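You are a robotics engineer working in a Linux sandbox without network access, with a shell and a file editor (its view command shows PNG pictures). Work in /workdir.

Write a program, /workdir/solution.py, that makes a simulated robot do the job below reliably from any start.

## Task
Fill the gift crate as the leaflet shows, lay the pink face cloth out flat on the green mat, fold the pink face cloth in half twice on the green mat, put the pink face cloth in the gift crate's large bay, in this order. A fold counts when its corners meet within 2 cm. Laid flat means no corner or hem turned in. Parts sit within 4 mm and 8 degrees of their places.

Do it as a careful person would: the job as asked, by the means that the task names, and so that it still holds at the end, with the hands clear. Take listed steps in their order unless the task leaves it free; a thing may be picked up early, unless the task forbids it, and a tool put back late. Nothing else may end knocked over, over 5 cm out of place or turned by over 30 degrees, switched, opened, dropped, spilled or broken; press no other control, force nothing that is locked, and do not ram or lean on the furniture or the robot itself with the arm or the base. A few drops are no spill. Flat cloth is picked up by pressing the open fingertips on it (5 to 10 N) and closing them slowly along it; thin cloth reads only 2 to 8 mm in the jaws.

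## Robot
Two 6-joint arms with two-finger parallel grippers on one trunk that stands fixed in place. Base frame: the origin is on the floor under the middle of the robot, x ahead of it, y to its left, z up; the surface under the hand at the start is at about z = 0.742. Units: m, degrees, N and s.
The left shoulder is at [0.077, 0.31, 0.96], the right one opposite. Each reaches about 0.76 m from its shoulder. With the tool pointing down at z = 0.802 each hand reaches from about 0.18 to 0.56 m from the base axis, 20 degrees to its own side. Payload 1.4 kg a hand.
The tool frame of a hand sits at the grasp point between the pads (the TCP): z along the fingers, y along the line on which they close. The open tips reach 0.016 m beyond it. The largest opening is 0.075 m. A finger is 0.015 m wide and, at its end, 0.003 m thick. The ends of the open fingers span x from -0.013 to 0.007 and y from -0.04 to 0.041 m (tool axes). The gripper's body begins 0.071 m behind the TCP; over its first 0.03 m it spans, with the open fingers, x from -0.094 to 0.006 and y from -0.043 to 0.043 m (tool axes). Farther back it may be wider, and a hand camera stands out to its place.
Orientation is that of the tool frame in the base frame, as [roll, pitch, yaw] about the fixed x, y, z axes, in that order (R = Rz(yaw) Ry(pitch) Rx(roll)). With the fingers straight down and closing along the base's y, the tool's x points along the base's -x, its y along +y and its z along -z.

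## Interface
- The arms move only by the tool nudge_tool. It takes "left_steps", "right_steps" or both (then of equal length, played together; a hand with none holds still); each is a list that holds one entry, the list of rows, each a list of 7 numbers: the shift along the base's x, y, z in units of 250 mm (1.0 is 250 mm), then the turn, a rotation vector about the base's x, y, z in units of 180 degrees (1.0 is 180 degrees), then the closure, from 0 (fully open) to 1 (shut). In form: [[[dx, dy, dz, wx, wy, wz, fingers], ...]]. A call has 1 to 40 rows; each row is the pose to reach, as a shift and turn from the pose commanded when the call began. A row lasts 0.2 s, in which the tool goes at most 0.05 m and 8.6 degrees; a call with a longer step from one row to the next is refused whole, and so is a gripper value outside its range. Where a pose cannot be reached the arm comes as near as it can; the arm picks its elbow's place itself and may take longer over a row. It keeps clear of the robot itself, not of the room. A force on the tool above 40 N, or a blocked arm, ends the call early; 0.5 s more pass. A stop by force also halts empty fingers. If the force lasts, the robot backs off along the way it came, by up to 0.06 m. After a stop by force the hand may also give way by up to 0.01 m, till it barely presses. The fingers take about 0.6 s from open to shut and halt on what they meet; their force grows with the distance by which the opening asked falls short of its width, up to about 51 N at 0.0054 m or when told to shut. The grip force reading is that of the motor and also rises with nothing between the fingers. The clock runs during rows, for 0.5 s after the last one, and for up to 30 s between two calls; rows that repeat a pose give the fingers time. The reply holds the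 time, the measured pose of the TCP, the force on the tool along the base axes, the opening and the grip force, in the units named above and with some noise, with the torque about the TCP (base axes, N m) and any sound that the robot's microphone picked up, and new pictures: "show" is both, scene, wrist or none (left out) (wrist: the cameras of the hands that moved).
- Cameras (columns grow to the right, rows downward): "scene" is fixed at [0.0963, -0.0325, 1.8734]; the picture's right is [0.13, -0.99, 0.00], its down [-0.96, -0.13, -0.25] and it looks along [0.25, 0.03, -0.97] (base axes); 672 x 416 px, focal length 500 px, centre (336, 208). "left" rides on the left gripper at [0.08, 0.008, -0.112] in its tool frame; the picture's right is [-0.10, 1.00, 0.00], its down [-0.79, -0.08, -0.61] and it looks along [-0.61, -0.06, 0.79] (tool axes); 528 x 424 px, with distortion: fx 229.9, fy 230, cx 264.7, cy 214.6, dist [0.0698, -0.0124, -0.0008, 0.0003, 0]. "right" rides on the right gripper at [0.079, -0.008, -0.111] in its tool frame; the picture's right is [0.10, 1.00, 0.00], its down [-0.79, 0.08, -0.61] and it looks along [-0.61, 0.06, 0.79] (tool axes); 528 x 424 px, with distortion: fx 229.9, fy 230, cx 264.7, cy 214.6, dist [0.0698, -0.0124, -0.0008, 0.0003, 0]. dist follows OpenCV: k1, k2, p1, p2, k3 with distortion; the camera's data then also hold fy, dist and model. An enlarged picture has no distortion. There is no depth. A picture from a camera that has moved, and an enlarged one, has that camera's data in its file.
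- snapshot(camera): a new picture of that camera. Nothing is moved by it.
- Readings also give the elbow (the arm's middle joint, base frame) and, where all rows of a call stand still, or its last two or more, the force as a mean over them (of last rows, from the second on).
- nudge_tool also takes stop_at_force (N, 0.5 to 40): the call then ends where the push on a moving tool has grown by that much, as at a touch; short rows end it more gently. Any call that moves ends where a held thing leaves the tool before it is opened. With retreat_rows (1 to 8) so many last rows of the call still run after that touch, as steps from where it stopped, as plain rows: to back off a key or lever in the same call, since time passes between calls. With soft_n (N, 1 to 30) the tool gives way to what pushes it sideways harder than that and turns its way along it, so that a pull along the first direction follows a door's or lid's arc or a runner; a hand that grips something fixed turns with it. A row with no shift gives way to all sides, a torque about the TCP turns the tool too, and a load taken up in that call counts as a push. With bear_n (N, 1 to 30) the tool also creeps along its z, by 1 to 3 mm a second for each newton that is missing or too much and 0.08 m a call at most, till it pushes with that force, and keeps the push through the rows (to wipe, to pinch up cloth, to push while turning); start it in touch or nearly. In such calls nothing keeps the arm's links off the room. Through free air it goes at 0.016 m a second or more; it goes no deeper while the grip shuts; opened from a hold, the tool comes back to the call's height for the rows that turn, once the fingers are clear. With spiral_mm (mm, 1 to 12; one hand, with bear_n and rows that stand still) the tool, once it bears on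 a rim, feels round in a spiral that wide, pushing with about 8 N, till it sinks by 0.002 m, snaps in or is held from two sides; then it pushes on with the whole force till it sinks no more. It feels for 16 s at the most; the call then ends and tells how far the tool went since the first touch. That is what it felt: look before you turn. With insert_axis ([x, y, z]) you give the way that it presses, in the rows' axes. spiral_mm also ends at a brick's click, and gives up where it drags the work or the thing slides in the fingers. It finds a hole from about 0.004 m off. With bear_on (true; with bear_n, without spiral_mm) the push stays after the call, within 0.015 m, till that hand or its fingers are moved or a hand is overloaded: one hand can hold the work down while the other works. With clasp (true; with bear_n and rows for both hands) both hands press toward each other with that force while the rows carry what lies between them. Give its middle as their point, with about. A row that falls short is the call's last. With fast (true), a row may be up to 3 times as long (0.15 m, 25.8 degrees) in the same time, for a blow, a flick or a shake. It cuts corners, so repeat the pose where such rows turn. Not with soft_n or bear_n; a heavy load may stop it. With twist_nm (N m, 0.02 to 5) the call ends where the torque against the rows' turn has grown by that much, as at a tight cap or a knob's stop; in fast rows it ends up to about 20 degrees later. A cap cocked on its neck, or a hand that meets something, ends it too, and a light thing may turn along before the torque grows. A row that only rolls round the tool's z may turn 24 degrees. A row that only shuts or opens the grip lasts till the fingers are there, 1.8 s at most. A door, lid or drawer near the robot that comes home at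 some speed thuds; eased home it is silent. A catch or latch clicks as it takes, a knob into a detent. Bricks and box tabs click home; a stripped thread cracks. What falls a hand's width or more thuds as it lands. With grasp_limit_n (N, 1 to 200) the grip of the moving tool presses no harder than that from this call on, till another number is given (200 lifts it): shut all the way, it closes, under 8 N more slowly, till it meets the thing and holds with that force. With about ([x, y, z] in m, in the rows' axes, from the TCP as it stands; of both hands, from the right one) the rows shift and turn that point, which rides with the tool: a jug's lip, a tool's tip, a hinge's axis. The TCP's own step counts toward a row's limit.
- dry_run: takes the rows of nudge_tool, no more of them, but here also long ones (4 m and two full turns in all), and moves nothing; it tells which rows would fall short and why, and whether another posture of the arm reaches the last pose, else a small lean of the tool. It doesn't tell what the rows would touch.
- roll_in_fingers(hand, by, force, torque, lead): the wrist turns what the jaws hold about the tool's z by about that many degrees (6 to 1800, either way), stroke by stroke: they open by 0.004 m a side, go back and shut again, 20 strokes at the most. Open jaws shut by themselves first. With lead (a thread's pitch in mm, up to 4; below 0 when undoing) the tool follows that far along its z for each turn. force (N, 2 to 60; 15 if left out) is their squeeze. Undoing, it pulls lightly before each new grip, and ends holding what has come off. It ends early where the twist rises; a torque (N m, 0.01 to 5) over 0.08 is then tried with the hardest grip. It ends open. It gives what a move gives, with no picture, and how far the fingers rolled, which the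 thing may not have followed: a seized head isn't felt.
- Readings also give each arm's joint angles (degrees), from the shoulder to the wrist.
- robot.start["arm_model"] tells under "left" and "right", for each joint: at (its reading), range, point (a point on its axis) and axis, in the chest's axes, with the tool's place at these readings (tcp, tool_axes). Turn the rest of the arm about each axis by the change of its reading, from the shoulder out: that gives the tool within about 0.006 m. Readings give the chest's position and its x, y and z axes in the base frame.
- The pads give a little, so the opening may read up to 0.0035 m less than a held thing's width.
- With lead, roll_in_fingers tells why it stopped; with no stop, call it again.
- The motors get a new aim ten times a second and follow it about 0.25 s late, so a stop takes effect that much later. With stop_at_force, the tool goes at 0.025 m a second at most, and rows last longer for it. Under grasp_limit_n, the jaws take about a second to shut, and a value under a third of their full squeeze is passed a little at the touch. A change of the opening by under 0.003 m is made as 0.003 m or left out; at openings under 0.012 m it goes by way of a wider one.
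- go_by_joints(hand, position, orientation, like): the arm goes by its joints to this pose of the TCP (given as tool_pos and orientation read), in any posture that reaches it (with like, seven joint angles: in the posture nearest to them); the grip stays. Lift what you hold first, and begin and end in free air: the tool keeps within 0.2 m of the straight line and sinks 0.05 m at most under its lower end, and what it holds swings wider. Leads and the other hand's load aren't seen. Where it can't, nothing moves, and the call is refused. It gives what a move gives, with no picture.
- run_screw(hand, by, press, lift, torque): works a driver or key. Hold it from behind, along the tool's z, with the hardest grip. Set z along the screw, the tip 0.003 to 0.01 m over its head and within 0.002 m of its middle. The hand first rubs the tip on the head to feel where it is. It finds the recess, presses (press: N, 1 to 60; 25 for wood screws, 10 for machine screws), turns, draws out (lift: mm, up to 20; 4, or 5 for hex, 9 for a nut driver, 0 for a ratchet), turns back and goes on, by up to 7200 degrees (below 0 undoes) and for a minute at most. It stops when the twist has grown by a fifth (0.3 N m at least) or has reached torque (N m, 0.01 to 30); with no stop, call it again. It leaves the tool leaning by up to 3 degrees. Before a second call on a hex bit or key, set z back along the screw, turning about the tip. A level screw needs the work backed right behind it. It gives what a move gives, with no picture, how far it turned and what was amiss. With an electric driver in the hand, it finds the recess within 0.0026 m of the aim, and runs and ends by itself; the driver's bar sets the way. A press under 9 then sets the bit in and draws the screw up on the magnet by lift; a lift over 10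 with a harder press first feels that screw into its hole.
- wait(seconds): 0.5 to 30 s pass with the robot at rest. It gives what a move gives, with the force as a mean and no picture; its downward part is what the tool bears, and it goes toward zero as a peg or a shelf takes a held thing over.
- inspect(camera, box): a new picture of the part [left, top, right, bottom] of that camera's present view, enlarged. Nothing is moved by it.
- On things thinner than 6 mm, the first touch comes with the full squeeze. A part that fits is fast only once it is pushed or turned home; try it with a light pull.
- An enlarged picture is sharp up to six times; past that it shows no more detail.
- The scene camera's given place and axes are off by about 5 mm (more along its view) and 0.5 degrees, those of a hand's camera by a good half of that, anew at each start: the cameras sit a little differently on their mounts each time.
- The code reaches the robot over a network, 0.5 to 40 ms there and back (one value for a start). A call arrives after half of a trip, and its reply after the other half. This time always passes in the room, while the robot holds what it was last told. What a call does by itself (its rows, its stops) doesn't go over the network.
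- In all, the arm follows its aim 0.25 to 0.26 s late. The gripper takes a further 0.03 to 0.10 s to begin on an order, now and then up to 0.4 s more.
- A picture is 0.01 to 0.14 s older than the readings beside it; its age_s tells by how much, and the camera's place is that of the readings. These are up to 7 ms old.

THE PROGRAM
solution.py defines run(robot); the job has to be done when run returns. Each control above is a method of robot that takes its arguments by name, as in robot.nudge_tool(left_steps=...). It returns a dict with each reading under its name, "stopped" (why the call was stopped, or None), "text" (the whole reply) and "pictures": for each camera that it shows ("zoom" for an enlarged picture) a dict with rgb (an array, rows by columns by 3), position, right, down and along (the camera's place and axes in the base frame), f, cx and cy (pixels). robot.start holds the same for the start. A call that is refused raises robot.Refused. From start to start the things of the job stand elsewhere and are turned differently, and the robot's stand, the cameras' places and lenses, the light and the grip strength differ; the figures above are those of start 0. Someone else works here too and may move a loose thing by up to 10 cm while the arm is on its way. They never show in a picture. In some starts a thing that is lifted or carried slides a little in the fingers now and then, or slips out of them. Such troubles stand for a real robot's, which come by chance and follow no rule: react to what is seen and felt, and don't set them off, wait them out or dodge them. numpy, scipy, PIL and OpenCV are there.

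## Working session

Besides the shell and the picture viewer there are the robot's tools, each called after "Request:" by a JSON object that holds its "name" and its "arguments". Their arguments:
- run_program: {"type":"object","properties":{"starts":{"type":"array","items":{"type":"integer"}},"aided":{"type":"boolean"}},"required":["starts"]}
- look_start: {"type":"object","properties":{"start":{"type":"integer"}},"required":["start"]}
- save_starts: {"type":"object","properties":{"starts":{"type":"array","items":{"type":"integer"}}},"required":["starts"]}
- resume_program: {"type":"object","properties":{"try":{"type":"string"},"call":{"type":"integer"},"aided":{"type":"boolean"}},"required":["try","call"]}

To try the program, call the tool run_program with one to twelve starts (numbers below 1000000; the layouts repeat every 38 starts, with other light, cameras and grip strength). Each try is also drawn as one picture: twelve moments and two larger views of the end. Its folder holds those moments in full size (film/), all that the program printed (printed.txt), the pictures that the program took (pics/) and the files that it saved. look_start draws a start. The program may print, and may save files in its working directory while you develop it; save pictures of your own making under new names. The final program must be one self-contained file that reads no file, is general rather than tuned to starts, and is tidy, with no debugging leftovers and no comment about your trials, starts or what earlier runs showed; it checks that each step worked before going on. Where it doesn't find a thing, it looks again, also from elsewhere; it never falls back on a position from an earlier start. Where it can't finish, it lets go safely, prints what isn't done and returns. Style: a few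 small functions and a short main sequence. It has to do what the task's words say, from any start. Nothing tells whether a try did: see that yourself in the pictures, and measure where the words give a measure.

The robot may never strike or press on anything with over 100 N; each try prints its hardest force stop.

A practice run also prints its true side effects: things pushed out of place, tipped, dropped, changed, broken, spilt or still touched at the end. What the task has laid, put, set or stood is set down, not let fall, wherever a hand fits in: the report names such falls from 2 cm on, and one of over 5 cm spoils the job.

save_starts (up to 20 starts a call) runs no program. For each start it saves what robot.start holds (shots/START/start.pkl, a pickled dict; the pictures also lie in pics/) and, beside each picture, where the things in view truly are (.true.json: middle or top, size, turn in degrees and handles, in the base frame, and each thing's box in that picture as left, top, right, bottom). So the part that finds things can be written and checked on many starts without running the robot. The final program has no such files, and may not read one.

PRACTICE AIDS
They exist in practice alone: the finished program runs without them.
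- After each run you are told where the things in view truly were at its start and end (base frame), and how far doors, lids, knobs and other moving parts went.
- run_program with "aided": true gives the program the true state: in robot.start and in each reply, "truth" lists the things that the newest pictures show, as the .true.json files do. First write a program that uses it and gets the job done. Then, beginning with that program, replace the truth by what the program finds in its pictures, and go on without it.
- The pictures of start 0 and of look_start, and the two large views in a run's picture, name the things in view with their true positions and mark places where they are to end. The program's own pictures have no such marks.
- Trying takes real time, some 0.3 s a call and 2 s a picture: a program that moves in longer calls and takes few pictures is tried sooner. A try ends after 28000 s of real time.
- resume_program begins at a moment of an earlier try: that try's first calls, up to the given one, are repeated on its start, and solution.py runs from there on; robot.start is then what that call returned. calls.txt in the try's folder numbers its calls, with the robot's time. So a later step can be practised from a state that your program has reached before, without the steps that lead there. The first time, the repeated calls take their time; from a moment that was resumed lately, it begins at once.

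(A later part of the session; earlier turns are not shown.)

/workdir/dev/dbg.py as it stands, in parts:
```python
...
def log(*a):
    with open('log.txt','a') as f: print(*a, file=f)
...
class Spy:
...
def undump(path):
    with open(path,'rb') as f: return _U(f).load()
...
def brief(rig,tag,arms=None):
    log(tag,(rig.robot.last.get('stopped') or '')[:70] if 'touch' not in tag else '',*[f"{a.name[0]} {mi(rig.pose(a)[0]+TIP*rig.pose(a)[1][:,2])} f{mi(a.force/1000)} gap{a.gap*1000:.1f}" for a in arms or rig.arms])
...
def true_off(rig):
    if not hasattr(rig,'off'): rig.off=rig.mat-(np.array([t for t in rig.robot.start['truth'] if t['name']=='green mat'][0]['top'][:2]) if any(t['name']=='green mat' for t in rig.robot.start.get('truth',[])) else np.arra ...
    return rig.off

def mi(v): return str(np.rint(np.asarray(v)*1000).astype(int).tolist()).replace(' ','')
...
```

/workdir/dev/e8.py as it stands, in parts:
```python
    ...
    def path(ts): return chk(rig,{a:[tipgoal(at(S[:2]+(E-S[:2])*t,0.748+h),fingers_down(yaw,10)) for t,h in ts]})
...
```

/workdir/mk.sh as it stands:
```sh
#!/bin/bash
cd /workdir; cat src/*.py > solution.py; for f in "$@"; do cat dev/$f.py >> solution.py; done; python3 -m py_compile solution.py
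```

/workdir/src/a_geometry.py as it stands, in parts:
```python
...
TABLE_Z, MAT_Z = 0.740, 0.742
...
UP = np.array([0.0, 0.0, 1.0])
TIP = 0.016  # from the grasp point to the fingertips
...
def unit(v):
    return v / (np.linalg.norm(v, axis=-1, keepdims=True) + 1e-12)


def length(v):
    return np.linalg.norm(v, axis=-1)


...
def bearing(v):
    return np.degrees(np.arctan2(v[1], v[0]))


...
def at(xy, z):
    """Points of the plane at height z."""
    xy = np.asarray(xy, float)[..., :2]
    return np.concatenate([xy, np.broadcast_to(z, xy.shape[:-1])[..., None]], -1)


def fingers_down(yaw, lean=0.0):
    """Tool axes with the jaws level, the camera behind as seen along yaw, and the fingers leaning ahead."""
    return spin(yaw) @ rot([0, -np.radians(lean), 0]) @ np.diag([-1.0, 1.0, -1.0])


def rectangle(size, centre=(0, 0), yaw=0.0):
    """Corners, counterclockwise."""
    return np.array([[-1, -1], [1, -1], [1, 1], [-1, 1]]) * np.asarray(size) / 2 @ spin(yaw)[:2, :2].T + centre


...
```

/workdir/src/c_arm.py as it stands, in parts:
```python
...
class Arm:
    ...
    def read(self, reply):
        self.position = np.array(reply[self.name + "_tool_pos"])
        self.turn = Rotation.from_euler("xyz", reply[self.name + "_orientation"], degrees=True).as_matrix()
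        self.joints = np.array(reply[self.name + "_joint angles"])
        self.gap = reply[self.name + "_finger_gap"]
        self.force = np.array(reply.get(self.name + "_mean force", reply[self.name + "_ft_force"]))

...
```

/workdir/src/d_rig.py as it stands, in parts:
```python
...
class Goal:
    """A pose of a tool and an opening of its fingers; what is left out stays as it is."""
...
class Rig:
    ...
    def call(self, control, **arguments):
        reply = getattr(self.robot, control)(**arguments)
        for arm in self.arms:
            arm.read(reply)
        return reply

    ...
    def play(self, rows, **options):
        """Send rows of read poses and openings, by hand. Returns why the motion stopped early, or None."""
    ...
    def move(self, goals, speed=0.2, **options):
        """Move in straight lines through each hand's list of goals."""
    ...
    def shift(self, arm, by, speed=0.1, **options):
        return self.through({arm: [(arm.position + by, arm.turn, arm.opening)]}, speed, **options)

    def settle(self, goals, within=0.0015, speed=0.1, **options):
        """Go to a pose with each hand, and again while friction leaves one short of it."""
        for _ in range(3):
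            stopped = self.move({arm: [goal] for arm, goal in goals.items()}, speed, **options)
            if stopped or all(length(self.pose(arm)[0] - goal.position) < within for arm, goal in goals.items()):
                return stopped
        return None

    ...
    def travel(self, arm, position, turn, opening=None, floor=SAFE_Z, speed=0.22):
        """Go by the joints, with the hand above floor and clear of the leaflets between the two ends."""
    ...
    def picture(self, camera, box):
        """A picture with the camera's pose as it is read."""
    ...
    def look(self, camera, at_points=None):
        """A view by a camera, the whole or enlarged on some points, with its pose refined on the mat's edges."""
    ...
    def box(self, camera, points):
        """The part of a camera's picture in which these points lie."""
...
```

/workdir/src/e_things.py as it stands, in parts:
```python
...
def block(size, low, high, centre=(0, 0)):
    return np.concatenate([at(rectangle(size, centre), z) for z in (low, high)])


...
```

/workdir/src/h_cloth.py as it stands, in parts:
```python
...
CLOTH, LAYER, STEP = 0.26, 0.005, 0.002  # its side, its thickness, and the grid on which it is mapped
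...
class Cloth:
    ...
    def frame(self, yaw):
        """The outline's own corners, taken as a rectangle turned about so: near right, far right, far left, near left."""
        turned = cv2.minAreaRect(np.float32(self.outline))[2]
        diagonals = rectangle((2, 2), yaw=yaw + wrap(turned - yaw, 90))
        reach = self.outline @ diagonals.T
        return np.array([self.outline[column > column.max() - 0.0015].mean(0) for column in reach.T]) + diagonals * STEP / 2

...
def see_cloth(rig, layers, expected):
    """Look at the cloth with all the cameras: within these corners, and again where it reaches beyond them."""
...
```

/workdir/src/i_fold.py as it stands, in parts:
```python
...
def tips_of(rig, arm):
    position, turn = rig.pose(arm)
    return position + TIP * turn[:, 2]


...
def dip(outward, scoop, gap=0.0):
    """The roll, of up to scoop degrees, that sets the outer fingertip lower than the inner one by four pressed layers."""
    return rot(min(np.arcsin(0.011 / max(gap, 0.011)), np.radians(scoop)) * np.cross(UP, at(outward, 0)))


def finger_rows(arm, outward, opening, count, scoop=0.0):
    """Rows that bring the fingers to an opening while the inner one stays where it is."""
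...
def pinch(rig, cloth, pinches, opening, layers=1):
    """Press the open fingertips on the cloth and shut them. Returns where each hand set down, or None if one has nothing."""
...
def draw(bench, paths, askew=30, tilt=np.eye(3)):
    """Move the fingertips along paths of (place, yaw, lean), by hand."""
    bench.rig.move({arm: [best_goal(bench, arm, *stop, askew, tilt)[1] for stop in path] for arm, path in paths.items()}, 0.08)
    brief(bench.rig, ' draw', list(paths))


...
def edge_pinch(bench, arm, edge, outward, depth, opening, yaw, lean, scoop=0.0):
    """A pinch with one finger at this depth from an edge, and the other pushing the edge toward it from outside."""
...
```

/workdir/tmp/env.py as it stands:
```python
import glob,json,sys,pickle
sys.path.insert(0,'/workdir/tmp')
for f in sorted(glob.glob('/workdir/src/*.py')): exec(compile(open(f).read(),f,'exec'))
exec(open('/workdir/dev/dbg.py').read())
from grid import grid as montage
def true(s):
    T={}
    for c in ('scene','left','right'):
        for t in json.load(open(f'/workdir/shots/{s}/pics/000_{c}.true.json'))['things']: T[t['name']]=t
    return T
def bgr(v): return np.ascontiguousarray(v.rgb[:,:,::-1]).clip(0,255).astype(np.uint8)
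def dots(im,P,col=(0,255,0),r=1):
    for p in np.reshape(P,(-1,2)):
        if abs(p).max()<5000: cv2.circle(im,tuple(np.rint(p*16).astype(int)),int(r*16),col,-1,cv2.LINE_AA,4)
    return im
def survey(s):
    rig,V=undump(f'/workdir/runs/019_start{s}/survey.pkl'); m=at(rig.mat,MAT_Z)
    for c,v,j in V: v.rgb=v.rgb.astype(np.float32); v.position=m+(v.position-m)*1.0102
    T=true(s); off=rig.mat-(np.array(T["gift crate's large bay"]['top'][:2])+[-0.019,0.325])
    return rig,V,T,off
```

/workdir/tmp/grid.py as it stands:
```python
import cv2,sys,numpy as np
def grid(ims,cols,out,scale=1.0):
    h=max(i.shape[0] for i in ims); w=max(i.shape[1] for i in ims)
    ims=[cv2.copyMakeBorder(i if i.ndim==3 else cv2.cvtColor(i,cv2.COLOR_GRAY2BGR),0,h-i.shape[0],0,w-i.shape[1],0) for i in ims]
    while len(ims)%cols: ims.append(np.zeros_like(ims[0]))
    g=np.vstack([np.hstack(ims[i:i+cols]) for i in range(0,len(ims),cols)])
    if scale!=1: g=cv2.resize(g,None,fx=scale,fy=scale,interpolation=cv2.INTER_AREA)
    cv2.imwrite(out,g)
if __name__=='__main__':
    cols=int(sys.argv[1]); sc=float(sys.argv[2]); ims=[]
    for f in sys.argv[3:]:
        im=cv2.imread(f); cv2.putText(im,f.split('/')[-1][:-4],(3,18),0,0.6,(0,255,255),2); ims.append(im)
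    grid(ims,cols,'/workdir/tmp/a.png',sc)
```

```bash
cd /workdir && grep STATE runs/031_start{5,9,1,14}/log.txt; cat > dev/lab.py <<'E'
def load(robot,path):
    rig,extra=undump(path); rig.robot=Spy(robot); rig.call('wait',seconds=0.5); return rig,extra
def obs(rig,tag,centre=None,arm=None,half=0.1):
    t=rig.robot.T.get('pink face cloth')
    if centre is None: centre=np.array(t['centre'][:2])+true_off(rig)
    P=block((2*half,2*half),MAT_Z,0.82,centre[:2]); rig.nobs=getattr(rig,'nobs',0)+1
    v=rig.picture('scene',rig.box('scene',P)); cv2.imwrite(f'o{rig.nobs:02d}_{tag}.png',v.rgb[:,:,::-1].astype(np.uint8))
    if arm:
        v=rig.picture(arm.name,rig.frames[arm.name]); cv2.imwrite(f'w{rig.nobs:02d}_{tag}.png',v.rgb[:,:,::-1].astype(np.uint8))
    t=rig.robot.T.get('pink face cloth'); c=np.array(t['own_corners']); d=length(c[:,None,:2]-c[None,:,:2])
    log(f" {tag:8s} c1{mi(c[1]-[0,0,MAT_Z])} 2{mi(c[2]-c[1])} 3{mi(c[3]-c[1])} 0{mi(c[0]-c[1])} top {t['top_z']} MAX {d.max()*1000:.0f}")
    return c+np.r_[true_off(rig),0]
E
cat > dev/x1.py <<'E'
def run(robot):
    rig,(bench,cloth)=load(robot,'/workdir/runs/031_start5/fold2.pkl'); arm=rig.right; rig.look('scene')
    c=obs(rig,'start',cloth.middle)
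    for z,dx in ((0.768,0.05),(0.764,0.05),(0.760,0.05),(0.756,0.05),(0.762,0.02),(0.758,0.02)):
        p=c[0,:2]+[dx,0.045]; turn=fingers_down(0,5)
        goal=lambda p,z: Goal(at(p,z)-TIP*turn[:,2],turn)
        g=goal(p,0.80); rig.travel(arm,g.position,turn,0.0,floor=0.8); rig.look(arm.name)
        rig.settle({arm:goal(p,z)},0.001,stop_at_force=10); brief(rig,f'down {z}',[arm]); obs(rig,'down',cloth.middle)
        rig.shift(arm,np.array([0,-0.022,0]),0.03); brief(rig,' end',[arm]); obs(rig,'stroked',cloth.middle)
        rig.shift(arm,0.05*UP); c=obs(rig,'lifted',cloth.middle,arm)
E
./mk.sh dbg lab x1
```

```text
runs/031_start5/log.txt:STATE flat call 56
runs/031_start5/log.txt:STATE fold1 call 96
runs/031_start5/log.txt:STATE fold2 call 127
runs/031_start9/log.txt:STATE flat call 57
runs/031_start9/log.txt:STATE fold1 call 98
runs/031_start9/log.txt:STATE fold2 call 130
runs/031_start1/log.txt:STATE flat call 56
runs/031_start1/log.txt:STATE fold1 call 95
runs/031_start1/log.txt:STATE fold2 call 126
runs/031_start14/log.txt:STATE flat call 56
runs/031_start14/log.txt:STATE fold1 call 94
runs/031_start14/log.txt:STATE fold2 call 125
```

Request:
{"name": "resume_program", "arguments": {"try": "031_start5", "call": 127, "aided": true}}

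```text
start 5: the program ran to its end; ended at 284 s after 74 calls; force stops 0; side effects: none; picture: runs/032_start5/film.png
truly, at the start (base frame, m): soap dish middle [0.307, 0.153, 0.753], turned -20.0 degrees; round soap middle [0.422, 0.217, 0.752], turned 49.0 degrees; bath oil vial middle [0.338, 0.242, 0.776], turned 86.0 degrees; salt jar middle [0.566, 0.221, 0.773], turned 124.0 degrees; pink face cloth middle [0.436, -0.08, 0.763], its own corners [[0.425, -0.007, 0.746], [0.382, -0.103, 0.745], [0.491, -0.207, 0.745], [0.482, 0.011, 0.747]], 34% lying open; green mat top [0.433, -0.075, 0.742], turned 90.0 degrees; gift crate's large bay top [0.452, -0.4, 0.745], turned 90.0 degrees; green cap middle [0.311, 0.309, 0.753], turned -90.0 degrees; yellow cap middle [0.353, 0.309, 0.753], turned -90.0 degrees; pink cap middle [0.394, 0.309, 0.753], turned -90.0 degrees; pink cap middle [0.311, 0.35, 0.753], turned -90.0 degrees; yellow cap middle [0.353, 0.35, 0.753], turned -90.0 degrees; green cap middle [0.394, 0.35, 0.753], turned -90.0 degrees; cap tray middle [0.353, 0.35, 0.744], turned -90.0 degrees; yellow cap middle [0.311, 0.392, 0.753], turned -90.0 degrees; green cap middle [0.353, 0.392, 0.753], turned -90.0 degrees
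truly, at the end (base frame, m): soap dish middle [0.307, 0.153, 0.753], turned -20.0 degrees; round soap middle [0.422, 0.217, 0.752], turned 49.0 degrees; bath oil vial middle [0.338, 0.242, 0.776], turned 86.0 degrees; salt jar middle [0.566, 0.221, 0.773], turned 124.0 degrees; pink face cloth middle [0.348, -0.186, 0.754], its own corners [[0.301, -0.255, 0.77], [0.305, -0.262, 0.745], [0.306, -0.264, 0.753], [0.309, -0.268, 0.765]], 27% lying open; green mat top [0.433, -0.075, 0.742], turned 90.0 degrees; gift crate's large bay top [0.452, -0.4, 0.745], turned 90.0 degrees; gift crate middle [0.408, -0.4, 0.756], turned -90.0 degrees; yellow cap middle [0.311, 0.392, 0.753], turned -90.0 degrees; green cap middle [0.353, 0.392, 0.753], turned -90.0 degrees; pink cap middle [0.311, 0.35, 0.753], turned -90.0 degrees; pink cap middle [0.394, 0.392, 0.753], turned -90.0 degrees; yellow cap middle [0.353, 0.35, 0.753], turned -90.0 degrees; lip balm display middle [0.463, 0.55, 0.782], turned -90.0 degrees; cap tray middle [0.353, 0.35, 0.744], turned -90.0 degrees; green cap middle [0.311, 0.309, 0.753], turned -90.0 degrees
```

```bash
cd /workdir; cut -c1-140 runs/032_start5/log.txt; python3 tmp/grid.py 3 0.7 runs/032_start5/o0{1,2,3,8,9}*.png runs/032_start5/w04*.png
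```

```text
 start    c1[269,-173,3] 2[1,-2,7] 3[2,-7,20] 0[-1,7,26] top 0.773 MAX 14
down 0.768  r [311,-126,768] f[-2,-1,0] gap0.0
 down     c1[269,-173,3] 2[1,-2,7] 3[2,-7,20] 0[-1,7,26] top 0.773 MAX 14
 end  r [310,-148,766] f[2,1,0] gap0.0
 stroked  c1[269,-173,3] 2[1,-2,8] 3[2,-7,20] 0[-1,7,25] top 0.773 MAX 14
 lifted   c1[269,-173,3] 2[1,-2,7] 3[2,-7,20] 0[-1,7,26] top 0.773 MAX 14
down 0.764  r [310,-126,764] f[-1,0,2] gap0.0
 down     c1[269,-173,3] 2[1,-2,7] 3[2,-7,20] 0[-1,7,26] top 0.773 MAX 14
 end  r [310,-146,761] f[2,2,0] gap0.0
 stroked  c1[271,-195,3] 2[0,-2,7] 3[2,-7,20] 0[-2,7,26] top 0.772 MAX 15
 lifted   c1[271,-195,3] 2[0,-2,8] 3[2,-7,20] 0[-2,7,26] top 0.772 MAX 15
down 0.76  r [311,-148,759] f[-2,0,1] gap0.0
 down     c1[272,-195,3] 2[1,-2,7] 3[2,-7,20] 0[-1,7,27] top 0.773 MAX 14
 end  r [313,-168,759] f[2,2,1] gap0.0
 stroked  c1[276,-215,3] 2[0,-2,7] 3[2,-7,20] 0[-2,8,27] top 0.773 MAX 16
 lifted   c1[276,-215,3] 2[1,-2,8] 3[2,-7,20] 0[-2,7,27] top 0.772 MAX 15
down 0.756  r [314,-169,755] f[1,0,3] gap0.0
 down     c1[277,-214,3] 2[1,-3,7] 3[2,-7,20] 0[-1,8,27] top 0.774 MAX 15
 end  r [320,-184,756] f[2,2,2] gap0.0
 stroked  c1[283,-227,3] 2[0,-2,7] 3[2,-7,20] 0[-1,8,28] top 0.774 MAX 15
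 lifted   c1[283,-228,3] 2[1,-2,7] 3[3,-7,20] 0[-2,8,27] top 0.772 MAX 16
down 0.762  r [294,-179,762] f[-2,0,2] gap0.0
 down     c1[286,-225,3] 2[0,-2,8] 3[2,-7,20] 0[-2,9,27] top 0.772 MAX 16
 end  r [295,-200,761] f[2,1,0] gap0.0
 stroked  c1[297,-245,3] 2[1,-2,8] 3[3,-6,21] 0[-4,9,28] top 0.773 MAX 17
 lifted   c1[298,-245,3] 2[1,-2,8] 3[3,-7,20] 0[-4,7,26] top 0.772 MAX 16
down 0.758  r [304,-198,757] f[2,1,1] gap0.0
 down     c1[298,-245,3] 2[1,-2,9] 3[3,-6,21] 0[-4,9,24] top 0.771 MAX 17
 end  r [309,-216,757] f[2,3,1] gap0.0
 stroked  c1[303,-261,3] 2[1,-1,10] 3[4,-4,24] 0[-4,9,26] top 0.771 MAX 15
 lifted   c1[305,-262,3] 2[1,-2,8] 3[4,-6,20] 0[-4,7,25] top 0.772 MAX 15
```

View /workdir/tmp/a.png

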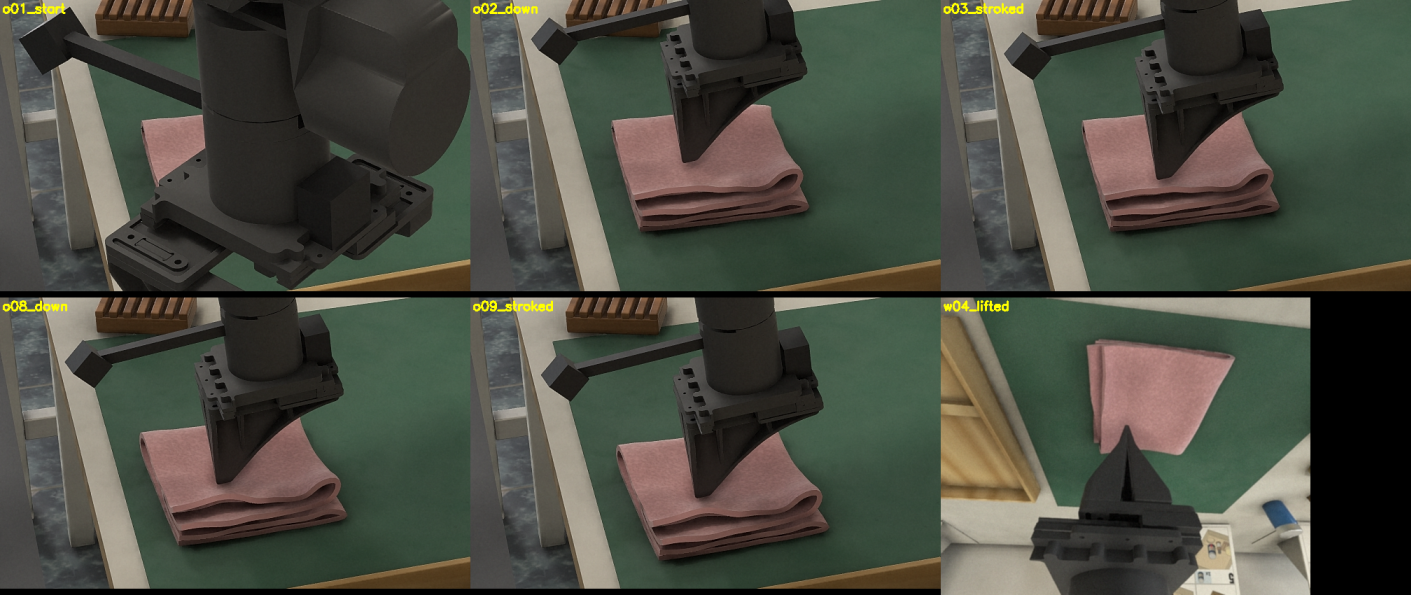

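```bash
cd /workdir
cat > dev/x2.py <<'E'
def run(robot):
    rig,(bench,cloth)=load(robot,'/workdir/runs/031_start5/fold2.pkl'); arm=rig.right; rig.look('scene')
    home=cloth.middle.copy(); c=obs(rig,'start',home)
    for depth,opening,sp,sr in ((0.035,0.05,0,0),(0.045,0.06,20,20),(0.03,0.045,0,30)):
        log('TRIAL',depth,opening,sp,sr)
        q=cloth.frame(0); left,right=q[2:].mean(0),q[:2].mean(0); outward=unit(left-right); yaw=bearing(outward)-90
        if not pinch(rig,cloth,{arm:edge_pinch(bench,arm,left,outward,depth,opening,yaw,5,sp)},opening,4): obs(rig,'missed',home); continue
        obs(rig,'shut',home); start=tips_of(rig,arm)
        draw(bench,{arm:[(start+at(-0.01*outward,0.04),yaw,5),(start+at(-0.05*outward,0.10),yaw,5),(start+at(-0.07*outward,0.14),yaw,5)]},askew=0)
        obs(rig,'hang',home,half=0.14)
        end=home+[0,0.03]; out=np.array([0,1.])
        draw(bench,{arm:[(at(end-y*out,z),0,5) for y,z in ((0.085,0.86),(0.06,0.82))]},0,dip(out,sr)); obs(rig,'touch',home)
        draw(bench,{arm:[(at(end-y*out,z),0,5) for y,z in ((0.02,0.78),(0,0.76))]},0,dip(out,sr)); obs(rig,'laid',home)
        rig.play({arm:finger_rows(arm,out,opening,10,sr)}); obs(rig,'open',home); rig.shift(arm,0.08*UP)
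        cloth=see_cloth(rig,4,rectangle((0.14,0.14),home)); obs(rig,'end',home)
E
./mk.sh dbg lab x2
```

```text
(no output)
```

Request:
{"name": "resume_program", "arguments": {"try": "031_start5", "call": 127, "aided": true}}

```text
start 5: the program ran to its end; ended at 389 s after 102 calls; force stops 0; side effects: none; picture: runs/033_start5/film.png
truly, at the start (base frame, m): soap dish middle [0.307, 0.153, 0.753], turned -20.0 degrees; round soap middle [0.422, 0.217, 0.752], turned 49.0 degrees; bath oil vial middle [0.338, 0.242, 0.776], turned 86.0 degrees; salt jar middle [0.566, 0.221, 0.773], turned 124.0 degrees; pink face cloth middle [0.436, -0.08, 0.763], its own corners [[0.425, -0.007, 0.746], [0.382, -0.103, 0.745], [0.491, -0.207, 0.745], [0.482, 0.011, 0.747]], 34% lying open; green mat top [0.433, -0.075, 0.742], turned 90.0 degrees; gift crate's large bay top [0.452, -0.4, 0.745], turned 90.0 degrees; green cap middle [0.311, 0.309, 0.753], turned -90.0 degrees; yellow cap middle [0.353, 0.309, 0.753], turned -90.0 degrees; pink cap middle [0.394, 0.309, 0.753], turned -90.0 degrees; pink cap middle [0.311, 0.35, 0.753], turned -90.0 degrees; yellow cap middle [0.353, 0.35, 0.753], turned -90.0 degrees; green cap middle [0.394, 0.35, 0.753], turned -90.0 degrees; cap tray middle [0.353, 0.35, 0.744], turned -90.0 degrees; yellow cap middle [0.311, 0.392, 0.753], turned -90.0 degrees; green cap middle [0.353, 0.392, 0.753], turned -90.0 degrees
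truly, at the end (base frame, m): soap dish middle [0.307, 0.153, 0.753], turned -20.0 degrees; bath oil vial middle [0.338, 0.242, 0.776], turned 86.0 degrees; salt jar middle [0.566, 0.221, 0.773], turned 124.0 degrees; pink face cloth middle [0.334, -0.121, 0.762], its own corners [[0.252, -0.161, 0.745], [0.283, -0.105, 0.745], [0.28, -0.118, 0.75], [0.274, -0.191, 0.749]], 25% lying open; gift crate's large bay top [0.452, -0.4, 0.745], turned 90.0 degrees; lavender soap middle [0.368, -0.595, 0.752], turned -86.0 degrees; yellow cap middle [0.311, 0.392, 0.753], turned -90.0 degrees; green cap middle [0.353, 0.392, 0.753], turned -90.0 degrees; gift crate middle [0.408, -0.4, 0.756], turned -90.0 degrees; mint lip balm middle [0.372, 0.704, 0.776], turned -40.0 degrees; pink cap middle [0.311, 0.35, 0.753], turned -90.0 degrees; brown soap box left front ear middle [0.322, -0.709, 0.741], turned to 0.0 degrees (shut 90.0, open 0.0); pink cap middle [0.394, 0.392, 0.753], turned -90.0 degrees; yellow cap middle [0.353, 0.35, 0.753], turned -90.0 degrees; rose lip balm middle [0.418, 0.704, 0.776], turned -40.0 degrees; lip balm display middle [0.463, 0.55, 0.782], turned -90.0 degrees
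truly, parts that move: brown soap box left front ear turns from 90 (shut) to 0 (open) degrees: 0 at the start, 0 to 0 on the way, 0 at the end; brown soap box left side turns from 90 (shut) to 0 (open) degrees: 0 at the start, 0 to 0 on the way, 0 at the end; brown soap box inner wall turns from 90 (shut) to 0 (open) degrees: 0 at the start, 0 to 0 on the way, 0 at the end; brown soap box wall top turns from 90 (shut) to 0 (open) degrees: 0 at the start, 0 to 0 on the way, 0 at the end; brown soap box front wall turns from 90 (shut) to 0 (open) degrees: -0 at the start, -0 to -0 on the way, -0 at the end; brown soap box left back ear turns from 90 (shut) to 0 (open) degrees: 0 at the start, 0 to 0 on the way, 0 at the end
```

```bash
cd /workdir; grep -vE "draw|touch [lr]" runs/033_start5/log.txt | cut -c1-110; python3 tmp/grid.py 6 0.4 $(ls runs/033_start5/o*.png | tail -n +2)
```

```text
 start    c1[269,-173,3] 2[1,-2,7] 3[2,-7,20] 0[-1,7,26] top 0.773 MAX 14
TRIAL 0.035 0.05 0 0
 touch  r [327,-62,755] f[-1,0,3] gap49.9
 shut  r [328,-75,754] f[2,4,8] gap8.4
 shut     c1[269,-169,3] 2[0,-3,8] 3[2,-7,20] 0[2,13,26] top 0.787 MAX 20
 hang     c1[276,-132,14] 2[2,-22,6] 3[20,-35,8] 0[-4,-44,50] top 0.905 MAX 44
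 touch    c1[266,-158,3] 2[-1,-7,8] 3[14,-19,8] 0[1,-27,11] top 0.844 MAX 27
 laid     c1[266,-157,3] 2[-1,-6,11] 3[13,-18,16] 0[-5,-8,23] top 0.797 MAX 22
 open     c1[267,-160,3] 2[-1,-7,11] 3[14,-19,16] 0[-7,-4,23] top 0.798 MAX 26
 35   284 CLOTH 0.277  [136,123,133,126] [177,190] mid [-101,-32] | open 0.28 top 0.776 30[19,-17] 21[-1,-7] 0
 end      c1[267,-159,3] 2[-1,-7,10] 3[14,-18,16] 0[-5,-1,20] top 0.776 MAX 25
TRIAL 0.045 0.06 20 20
 touch  r [325,-60,751] f[-1,0,4] gap60.0
 shut  r [322,-89,753] f[-3,0,8] gap11.4
 shut     c1[266,-163,3] 2[-1,-7,10] 3[14,-18,16] 0[-5,2,22] top 0.783 MAX 28
 hang     c1[289,-134,32] 2[-16,-24,18] 3[3,-57,12] 0[-20,-58,38] top 0.916 MAX 61
 touch    c1[270,-145,3] 2[-13,-11,2] 3[14,-41,0] 0[-8,-19,8] top 0.852 MAX 43
 laid     c1[269,-149,3] 2[-11,-12,10] 3[17,-39,14] 0[-6,-14,18] top 0.791 MAX 43
 open     c1[269,-156,3] 2[-11,-12,11] 3[18,-38,14] 0[-7,-14,19] top 0.781 MAX 42
 68   336 CLOTH 0.263  [149,121,118,127] [179,184] mid [-97,-46] | open 0.27 top 0.782 30[23,-25] 21[-11,-12] 
 end      c1[269,-152,3] 2[-11,-12,11] 3[17,-38,14] 0[-6,-13,19] top 0.782 MAX 42
TRIAL 0.03 0.045 0 30
 touch  r [335,-61,757] f[0,0,4] gap44.9
 shut  r [335,-73,755] f[2,4,8] gap8.1
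 shut     c1[269,-148,3] 2[-12,-12,11] 3[15,-37,15] 0[-7,-9,21] top 0.778 MAX 40
 hang     c1[305,-90,17] 2[-20,-14,4] 3[-21,-58,0] 0[-44,-43,35] top 0.902 MAX 62
 touch    c1[284,-114,3] 2[-2,-13,9] 3[-9,-86,3] 0[-30,-58,0] top 0.834 MAX 86
 laid     c1[284,-110,3] 2[-3,-12,4] 3[-9,-85,3] 0[-30,-56,0] top 0.784 MAX 85
 open     c1[282,-109,3] 2[-2,-13,3] 3[-9,-86,4] 0[-32,-57,1] top 0.785 MAX 86
101   389 CLOTH 0.221  [113,99,124,122] [152,170] mid [-101,-55] | open 0.25 top 0.789 30[22,-30] 21[-3,-13] 0
 end      c1[283,-105,3] 2[-3,-13,5] 3[-9,-86,4] 0[-31,-56,0] top 0.789 MAX 86
```

View /workdir/tmp/a.png

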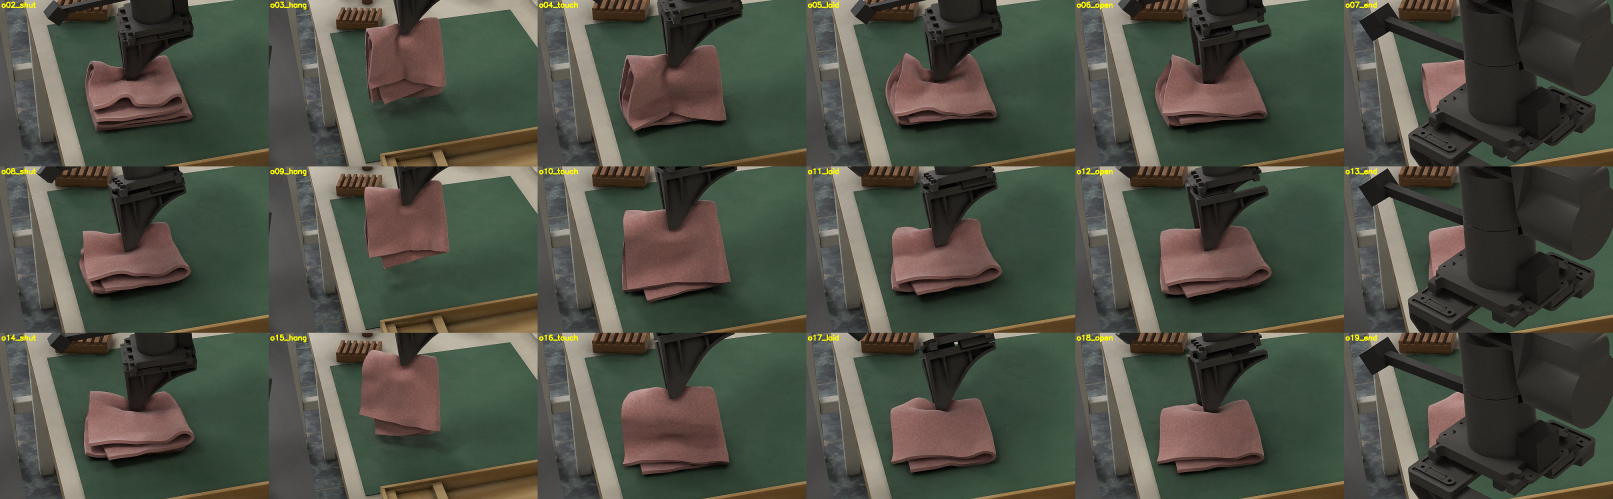

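```bash
cd /workdir && cat >> dev/lab.py <<'E'
class Still:
    def __init__(s,cloth): s.outline=cloth.outline
    def has_moved(s,*a): return False
def show(run,scale=0.4,cols=6):
    pass
E
cat > tmp/O <<'E'
#!/bin/bash
# lab output of the latest run: log + montage
d=$(ls -d /workdir/runs/*|tail -1); grep -vE "draw|touch  [lr]|CLOTH" $d/log.txt | sed -e 's/ f\[[-0-9,]*\]//g' | cut -c1-110; cd /workdir; python3 tmp/grid.py ${1:-5} ${2:-0.45} $(ls $d/o*.png | tail -n +2 | grep -E "${3:-.}")
E
chmod +x tmp/O
cat > dev/x3.py <<'E'
def run(robot):
    rig,(bench,cloth)=load(robot,'/workdir/runs/031_start5/fold2.pkl'); arm=rig.right; rig.look('scene')
    home=cloth.middle.copy(); c=obs(rig,'start',home); out=np.array([0,-1.])
    for depth,opening,sp,mode in ((0.05,0.06,30,'none'),(0.05,0.06,30,'drag'),(0.05,0.06,30,'hang')):
        log('TRIAL',depth,opening,sp,mode)
        edge=np.array([c[1,0]+0.06,c[:,1].min()])
        if not pinch(rig,Still(cloth),{arm:edge_pinch(bench,arm,edge,out,depth,opening,0,5,sp)},opening,4): obs(rig,'missed',home); continue
        obs(rig,'shut',home); start=tips_of(rig,arm); tilt=dip(out,sp)
        way={'none':[],'drag':[(0.01,0.04),(0.05,0.04),(0.06,0.005)],'hang':[(0,0.04),(-0.04,0.12),(-0.04,0.14),(-0.04,0.09),(-0.025,0.05),(0,0.02),(0.01,0.005)]}[mode]
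        if way:
            stops=[(start+at(y*out,z),0,5) for y,z in way]; k=len(stops)//2
            draw(bench,{arm:stops[:k+1]},0,tilt); obs(rig,'mid',home); draw(bench,{arm:stops[k+1:]},0,tilt); obs(rig,'laid',home)
        rig.play({arm:finger_rows(arm,out,opening,10,sp)}); obs(rig,'open',home); rig.shift(arm,0.08*UP); c=obs(rig,'end',home)
        if mode=='drag':
            rig.move({arm:[Goal(at(c[1,:2]+[0.06,0.05],0.81),fingers_down(0,5),0.04),Goal(at(c[1,:2]+[0.06,0.05],0.776)),Goal(at(c[1,:2]+[0.06,0.12],0.776)),Goal(at(c[1,:2]+[0.06,0.12],0.83))]},0.08); c=obs(rig,'back',home)
E
./mk.sh dbg lab x3
```

```text
(no output)
```

Request:
{"name": "resume_program", "arguments": {"try": "031_start5", "call": 127, "aided": true}}

```text
start 5: the program ran to its end; ended at 289 s after 50 calls; force stops 0; side effects: none; picture: runs/034_start5/film.png
truly, at the start (base frame, m): soap dish middle [0.307, 0.153, 0.753], turned -20.0 degrees; round soap middle [0.422, 0.217, 0.752], turned 49.0 degrees; bath oil vial middle [0.338, 0.242, 0.776], turned 86.0 degrees; salt jar middle [0.566, 0.221, 0.773], turned 124.0 degrees; pink face cloth middle [0.436, -0.08, 0.763], its own corners [[0.425, -0.007, 0.746], [0.382, -0.103, 0.745], [0.491, -0.207, 0.745], [0.482, 0.011, 0.747]], 34% lying open; green mat top [0.433, -0.075, 0.742], turned 90.0 degrees; gift crate's large bay top [0.452, -0.4, 0.745], turned 90.0 degrees; green cap middle [0.311, 0.309, 0.753], turned -90.0 degrees; yellow cap middle [0.353, 0.309, 0.753], turned -90.0 degrees; pink cap middle [0.394, 0.309, 0.753], turned -90.0 degrees; pink cap middle [0.311, 0.35, 0.753], turned -90.0 degrees; yellow cap middle [0.353, 0.35, 0.753], turned -90.0 degrees; green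 cap middle [0.394, 0.35, 0.753], turned -90.0 degrees; cap tray middle [0.353, 0.35, 0.744], turned -90.0 degrees; yellow cap middle [0.311, 0.392, 0.753], turned -90.0 degrees; green cap middle [0.353, 0.392, 0.753], turned -90.0 degrees
truly, at the end (base frame, m): soap dish middle [0.307, 0.153, 0.753], turned -20.0 degrees; round soap middle [0.422, 0.217, 0.752], turned 49.0 degrees; bath oil vial middle [0.338, 0.242, 0.776], turned 86.0 degrees; salt jar middle [0.566, 0.221, 0.773], turned 124.0 degrees; pink face cloth middle [0.347, -0.107, 0.757], its own corners [[0.282, -0.16, 0.776], [0.287, -0.163, 0.745], [0.287, -0.17, 0.756], [0.287, -0.176, 0.762]], 24% lying open; green mat top [0.433, -0.075, 0.742], turned 90.0 degrees; gift crate's large bay top [0.452, -0.4, 0.745], turned 90.0 degrees; gift crate middle [0.408, -0.4, 0.756], turned -90.0 degrees; yellow cap middle [0.311, 0.392, 0.753], turned -90.0 degrees; green cap middle [0.353, 0.392, 0.753], turned -90.0 degrees; mint lip balm middle [0.372, 0.704, 0.776], turned -40.0 degrees; pink cap middle [0.311, 0.35, 0.753], turned -90.0 degrees; pink cap middle [0.394, 0.392, 0.753], turned -90.0 degrees; yellow cap middle [0.353, 0.35, 0.753], turned -90.0 degrees; rose lip balm middle [0.418, 0.704, 0.776], turned -40.0 degrees; lip balm display middle [0.463, 0.55, 0.782], turned -90.0 degrees
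truly, parts that move: brown soap box left front ear turns from 90 (shut) to 0 (open) degrees: 0 at the start, 0 to 0 on the way, 0 at the end
```

```bash
cd /workdir && tmp/O 5 0.48
```

```text
 start    c1[269,-173,3] 2[1,-2,7] 3[2,-7,20] 0[-1,7,26] top 0.773 MAX 14
TRIAL 0.05 0.06 30 none
 shut  r [322,-133,754] gap10.9
 shut     c1[290,-171,3] 2[-3,2,21] 3[1,1,27] 0[-12,25,48] top 0.793 MAX 28
 open     c1[276,-162,3] 2[2,-3,6] 3[1,-6,15] 0[-4,9,24] top 0.773 MAX 16
 end      c1[275,-174,3] 2[2,-2,6] 3[1,-6,15] 0[-4,9,24] top 0.773 MAX 16
TRIAL 0.05 0.06 30 drag
 shut  r [329,-135,753] gap9.3
 shut     c1[291,-168,3] 2[1,-2,5] 3[3,-3,11] 0[-11,17,39] top 0.787 MAX 24
 mid      c1[303,-217,18] 2[-6,0,20] 3[-5,-1,26] 0[-23,22,49] top 0.822 MAX 32
 laid     c1[283,-220,3] 2[3,-3,5] 3[4,-4,11] 0[-12,18,43] top 0.794 MAX 27
 open     c1[272,-218,3] 2[-1,-4,6] 3[-2,-6,13] 0[-6,11,24] top 0.777 MAX 17
 end      c1[272,-218,3] 2[-1,-4,6] 3[-2,-5,14] 0[-6,11,23] top 0.777 MAX 16
 back     c1[278,-154,3] 2[-1,-4,6] 3[-2,-5,14] 0[-5,11,23] top 0.776 MAX 16
TRIAL 0.05 0.06 30 hang
 shut  r [331,-113,751] gap11.8
 shut     c1[291,-146,3] 2[6,-4,12] 3[7,-6,19] 0[-6,15,43] top 0.792 MAX 25
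 mid      c1[286,-103,93] 2[8,-4,13] 3[9,-6,20] 0[-6,21,38] top 0.878 MAX 31
 laid     c1[282,-139,13] 2[6,-7,12] 3[9,-11,17] 0[3,15,46] top 0.801 MAX 27
 open     c1[280,-140,4] 2[4,-10,15] 3[3,-16,20] 0[4,3,42] top 0.79 MAX 19
 end      c1[287,-163,3] 2[0,-7,11] 3[0,-13,17] 0[-5,3,31] top 0.78 MAX 17
```

View /workdir/tmp/a.png

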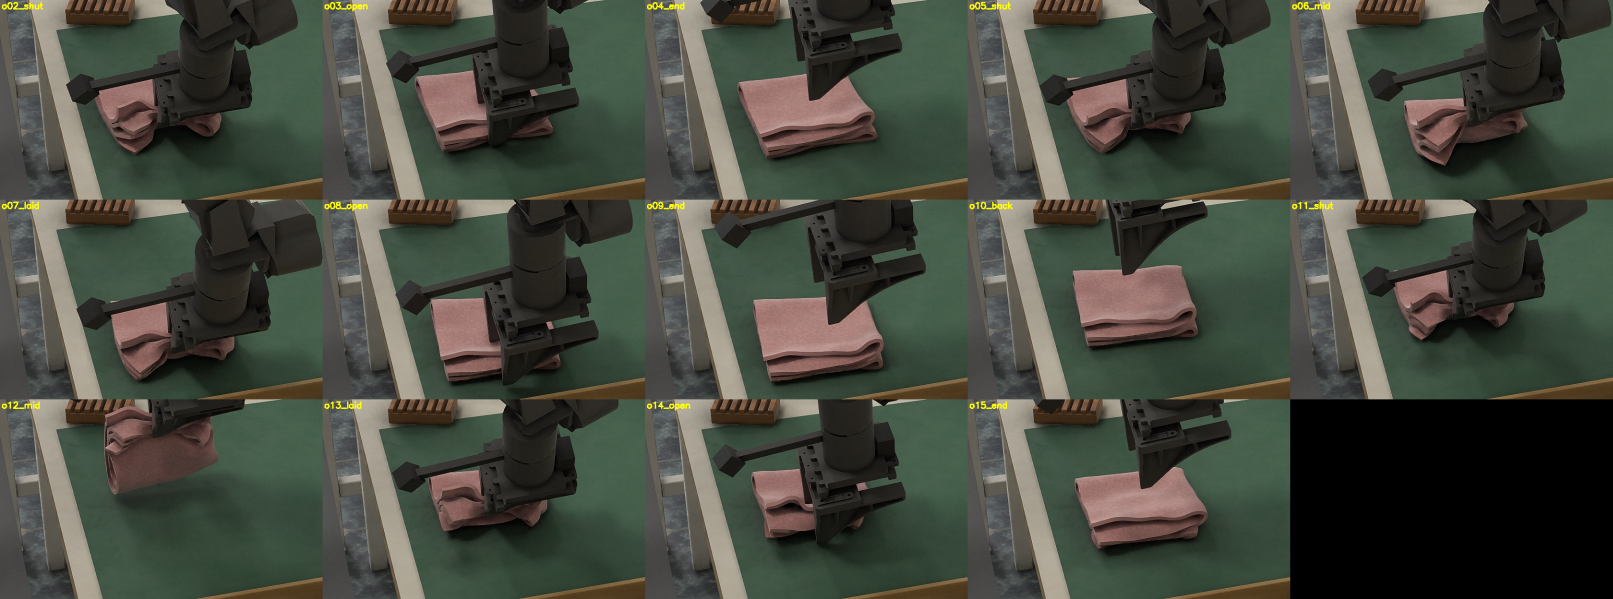

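```bash
cd /workdir
cat > tmp/x4.py <<'E'
exec(open('/workdir/tmp/env.py').read())
import re
for d in sorted(glob.glob('runs/03[01]_start*')):
    if not os.path.exists(d+'/fold2.pkl'): continue
    L=open(d+'/log.txt').read().split('\n'); S={l.split()[1]:(i,int(l.split()[-1])) for i,l in enumerate(L) if l.startswith('STATE')}
    rig,(bench,cloth,low)=undump(d+'/fold1.pkl'); off=rig.off
    C={k:np.array(undump(d+f'/c{n:03d}.pkl')[2]['pink face cloth']['own_corners'])[:,:2]+off for k,(i,n) in S.items()}
    seg=L[S['fold1'][0]:S['fold2'][0]]; P=lambda l:np.array(eval(re.search(r'\[[-0-9,]+\]',l).group()))/1000
    touch=[P(l) for l in seg if l.startswith(' touch')][-1]; shut=[P(l) for l in seg if l.startswith(' shut')][-1]; end=[P(l) for l in seg if l.startswith(' draw')][-1]
    arm=[l for l in seg if l.startswith(' draw')][-1].split()[1]
    f0,f1,f2=C['flat'],C['fold1'],C['fold2']
    i0,i1=(0,1) if f1[0,1]>f1[1,1] else (1,0)
    u=unit(f1[i0]-f1[i1]); R=np.array([[u[1],-u[0]],u])
    print(d[5:],arm,'low err',mi(R@(low[1]-f1[i0])),mi(R@(low[0]-f1[i1])),'| shut-c0',mi(R@(shut[:2]-f1[i0])),'touch',mi(R@(touch[:2]-f1[i0])),'end-c1',mi(R@(end[:2]-f2[i1])),'c1 slid',mi(R@(f2[i1]-f1[i1])),'| c0-c1',mi(R@(f2[i0]-f2[i1])),'c0-end',mi(R@(f2[i0]-end[:2])))
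E
python3 tmp/x4.py
```

```text
030_start1 l low err [-2,4] [-9,2] | shut-c0 [59,-40] touch [58,-17] end-c1 [53,32] c1 slid [-1,1] | c0-c1 [-5,0] c0-end [-58,-32]
030_start14 r low err [-3,3] [-9,3] | shut-c0 [59,-31] touch [57,-16] end-c1 [51,44] c1 slid [2,-13] | c0-c1 [-6,-5] c0-end [-57,-50]
030_start23 r low err [-8,0] [-4,-1] | shut-c0 [53,-31] touch [52,-18] end-c1 [57,28] c1 slid [-1,4] | c0-c1 [1,-9] c0-end [-55,-37]
030_start33 r low err [-5,1] [-9,-1] | shut-c0 [53,-37] touch [53,-17] end-c1 [49,31] c1 slid [2,-2] | c0-c1 [-4,-17] c0-end [-53,-48]
030_start5 r low err [-8,3] [-10,-1] | shut-c0 [54,-26] touch [53,-14] end-c1 [54,35] c1 slid [-3,-7] | c0-c1 [-1,-4] c0-end [-55,-39]
030_start9 l low err [-5,0] [-10,-1] | shut-c0 [53,-38] touch [54,-20] end-c1 [51,29] c1 slid [-2,2] | c0-c1 [1,-18] c0-end [-50,-47]
031_start1 l low err [4,5] [-4,1] | shut-c0 [62,-32] touch [62,-11] end-c1 [55,37] c1 slid [0,-1] | c0-c1 [-7,10] c0-end [-63,-26]
031_start14 r low err [-2,1] [-8,0] | shut-c0 [57,-32] touch [56,-16] end-c1 [51,33] c1 slid [-1,3] | c0-c1 [-9,1] c0-end [-60,-32]
031_start19 r low err [-17,-2] [-7,-6] | shut-c0 [46,-22] touch [42,-14] end-c1 [52,34] c1 slid [-3,-1] | c0-c1 [10,-29] c0-end [-43,-63]
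031_start23 r low err [5,0] [-8,-1] | shut-c0 [63,-33] touch [64,-19] end-c1 [54,28] c1 slid [-1,4] | c0-c1 [-16,1] c0-end [-70,-27]
031_start33 r low err [2,-1] [-1,-4] | shut-c0 [65,-34] touch [60,-18] end-c1 [56,34] c1 slid [0,0] | c0-c1 [-5,-1] c0-end [-61,-35]
031_start5 r low err [-5,-1] [-5,-2] | shut-c0 [36,-31] touch [36,-16] end-c1 [36,36] c1 slid [-1,-1] | c0-c1 [-1,7] c0-end [-37,-29]
031_start8 r low err [-13,-5] [-7,-4] | shut-c0 [32,-32] touch [31,-17] end-c1 [38,31] c1 slid [-2,0] | c0-c1 [8,0] c0-end [-30,-31]
031_start9 l low err [-6,-3] [-4,-2] | shut-c0 [51,-38] touch [51,-16] end-c1 [52,42] c1 slid [1,-6] | c0-c1 [9,12] c0-end [-43,-30]
```

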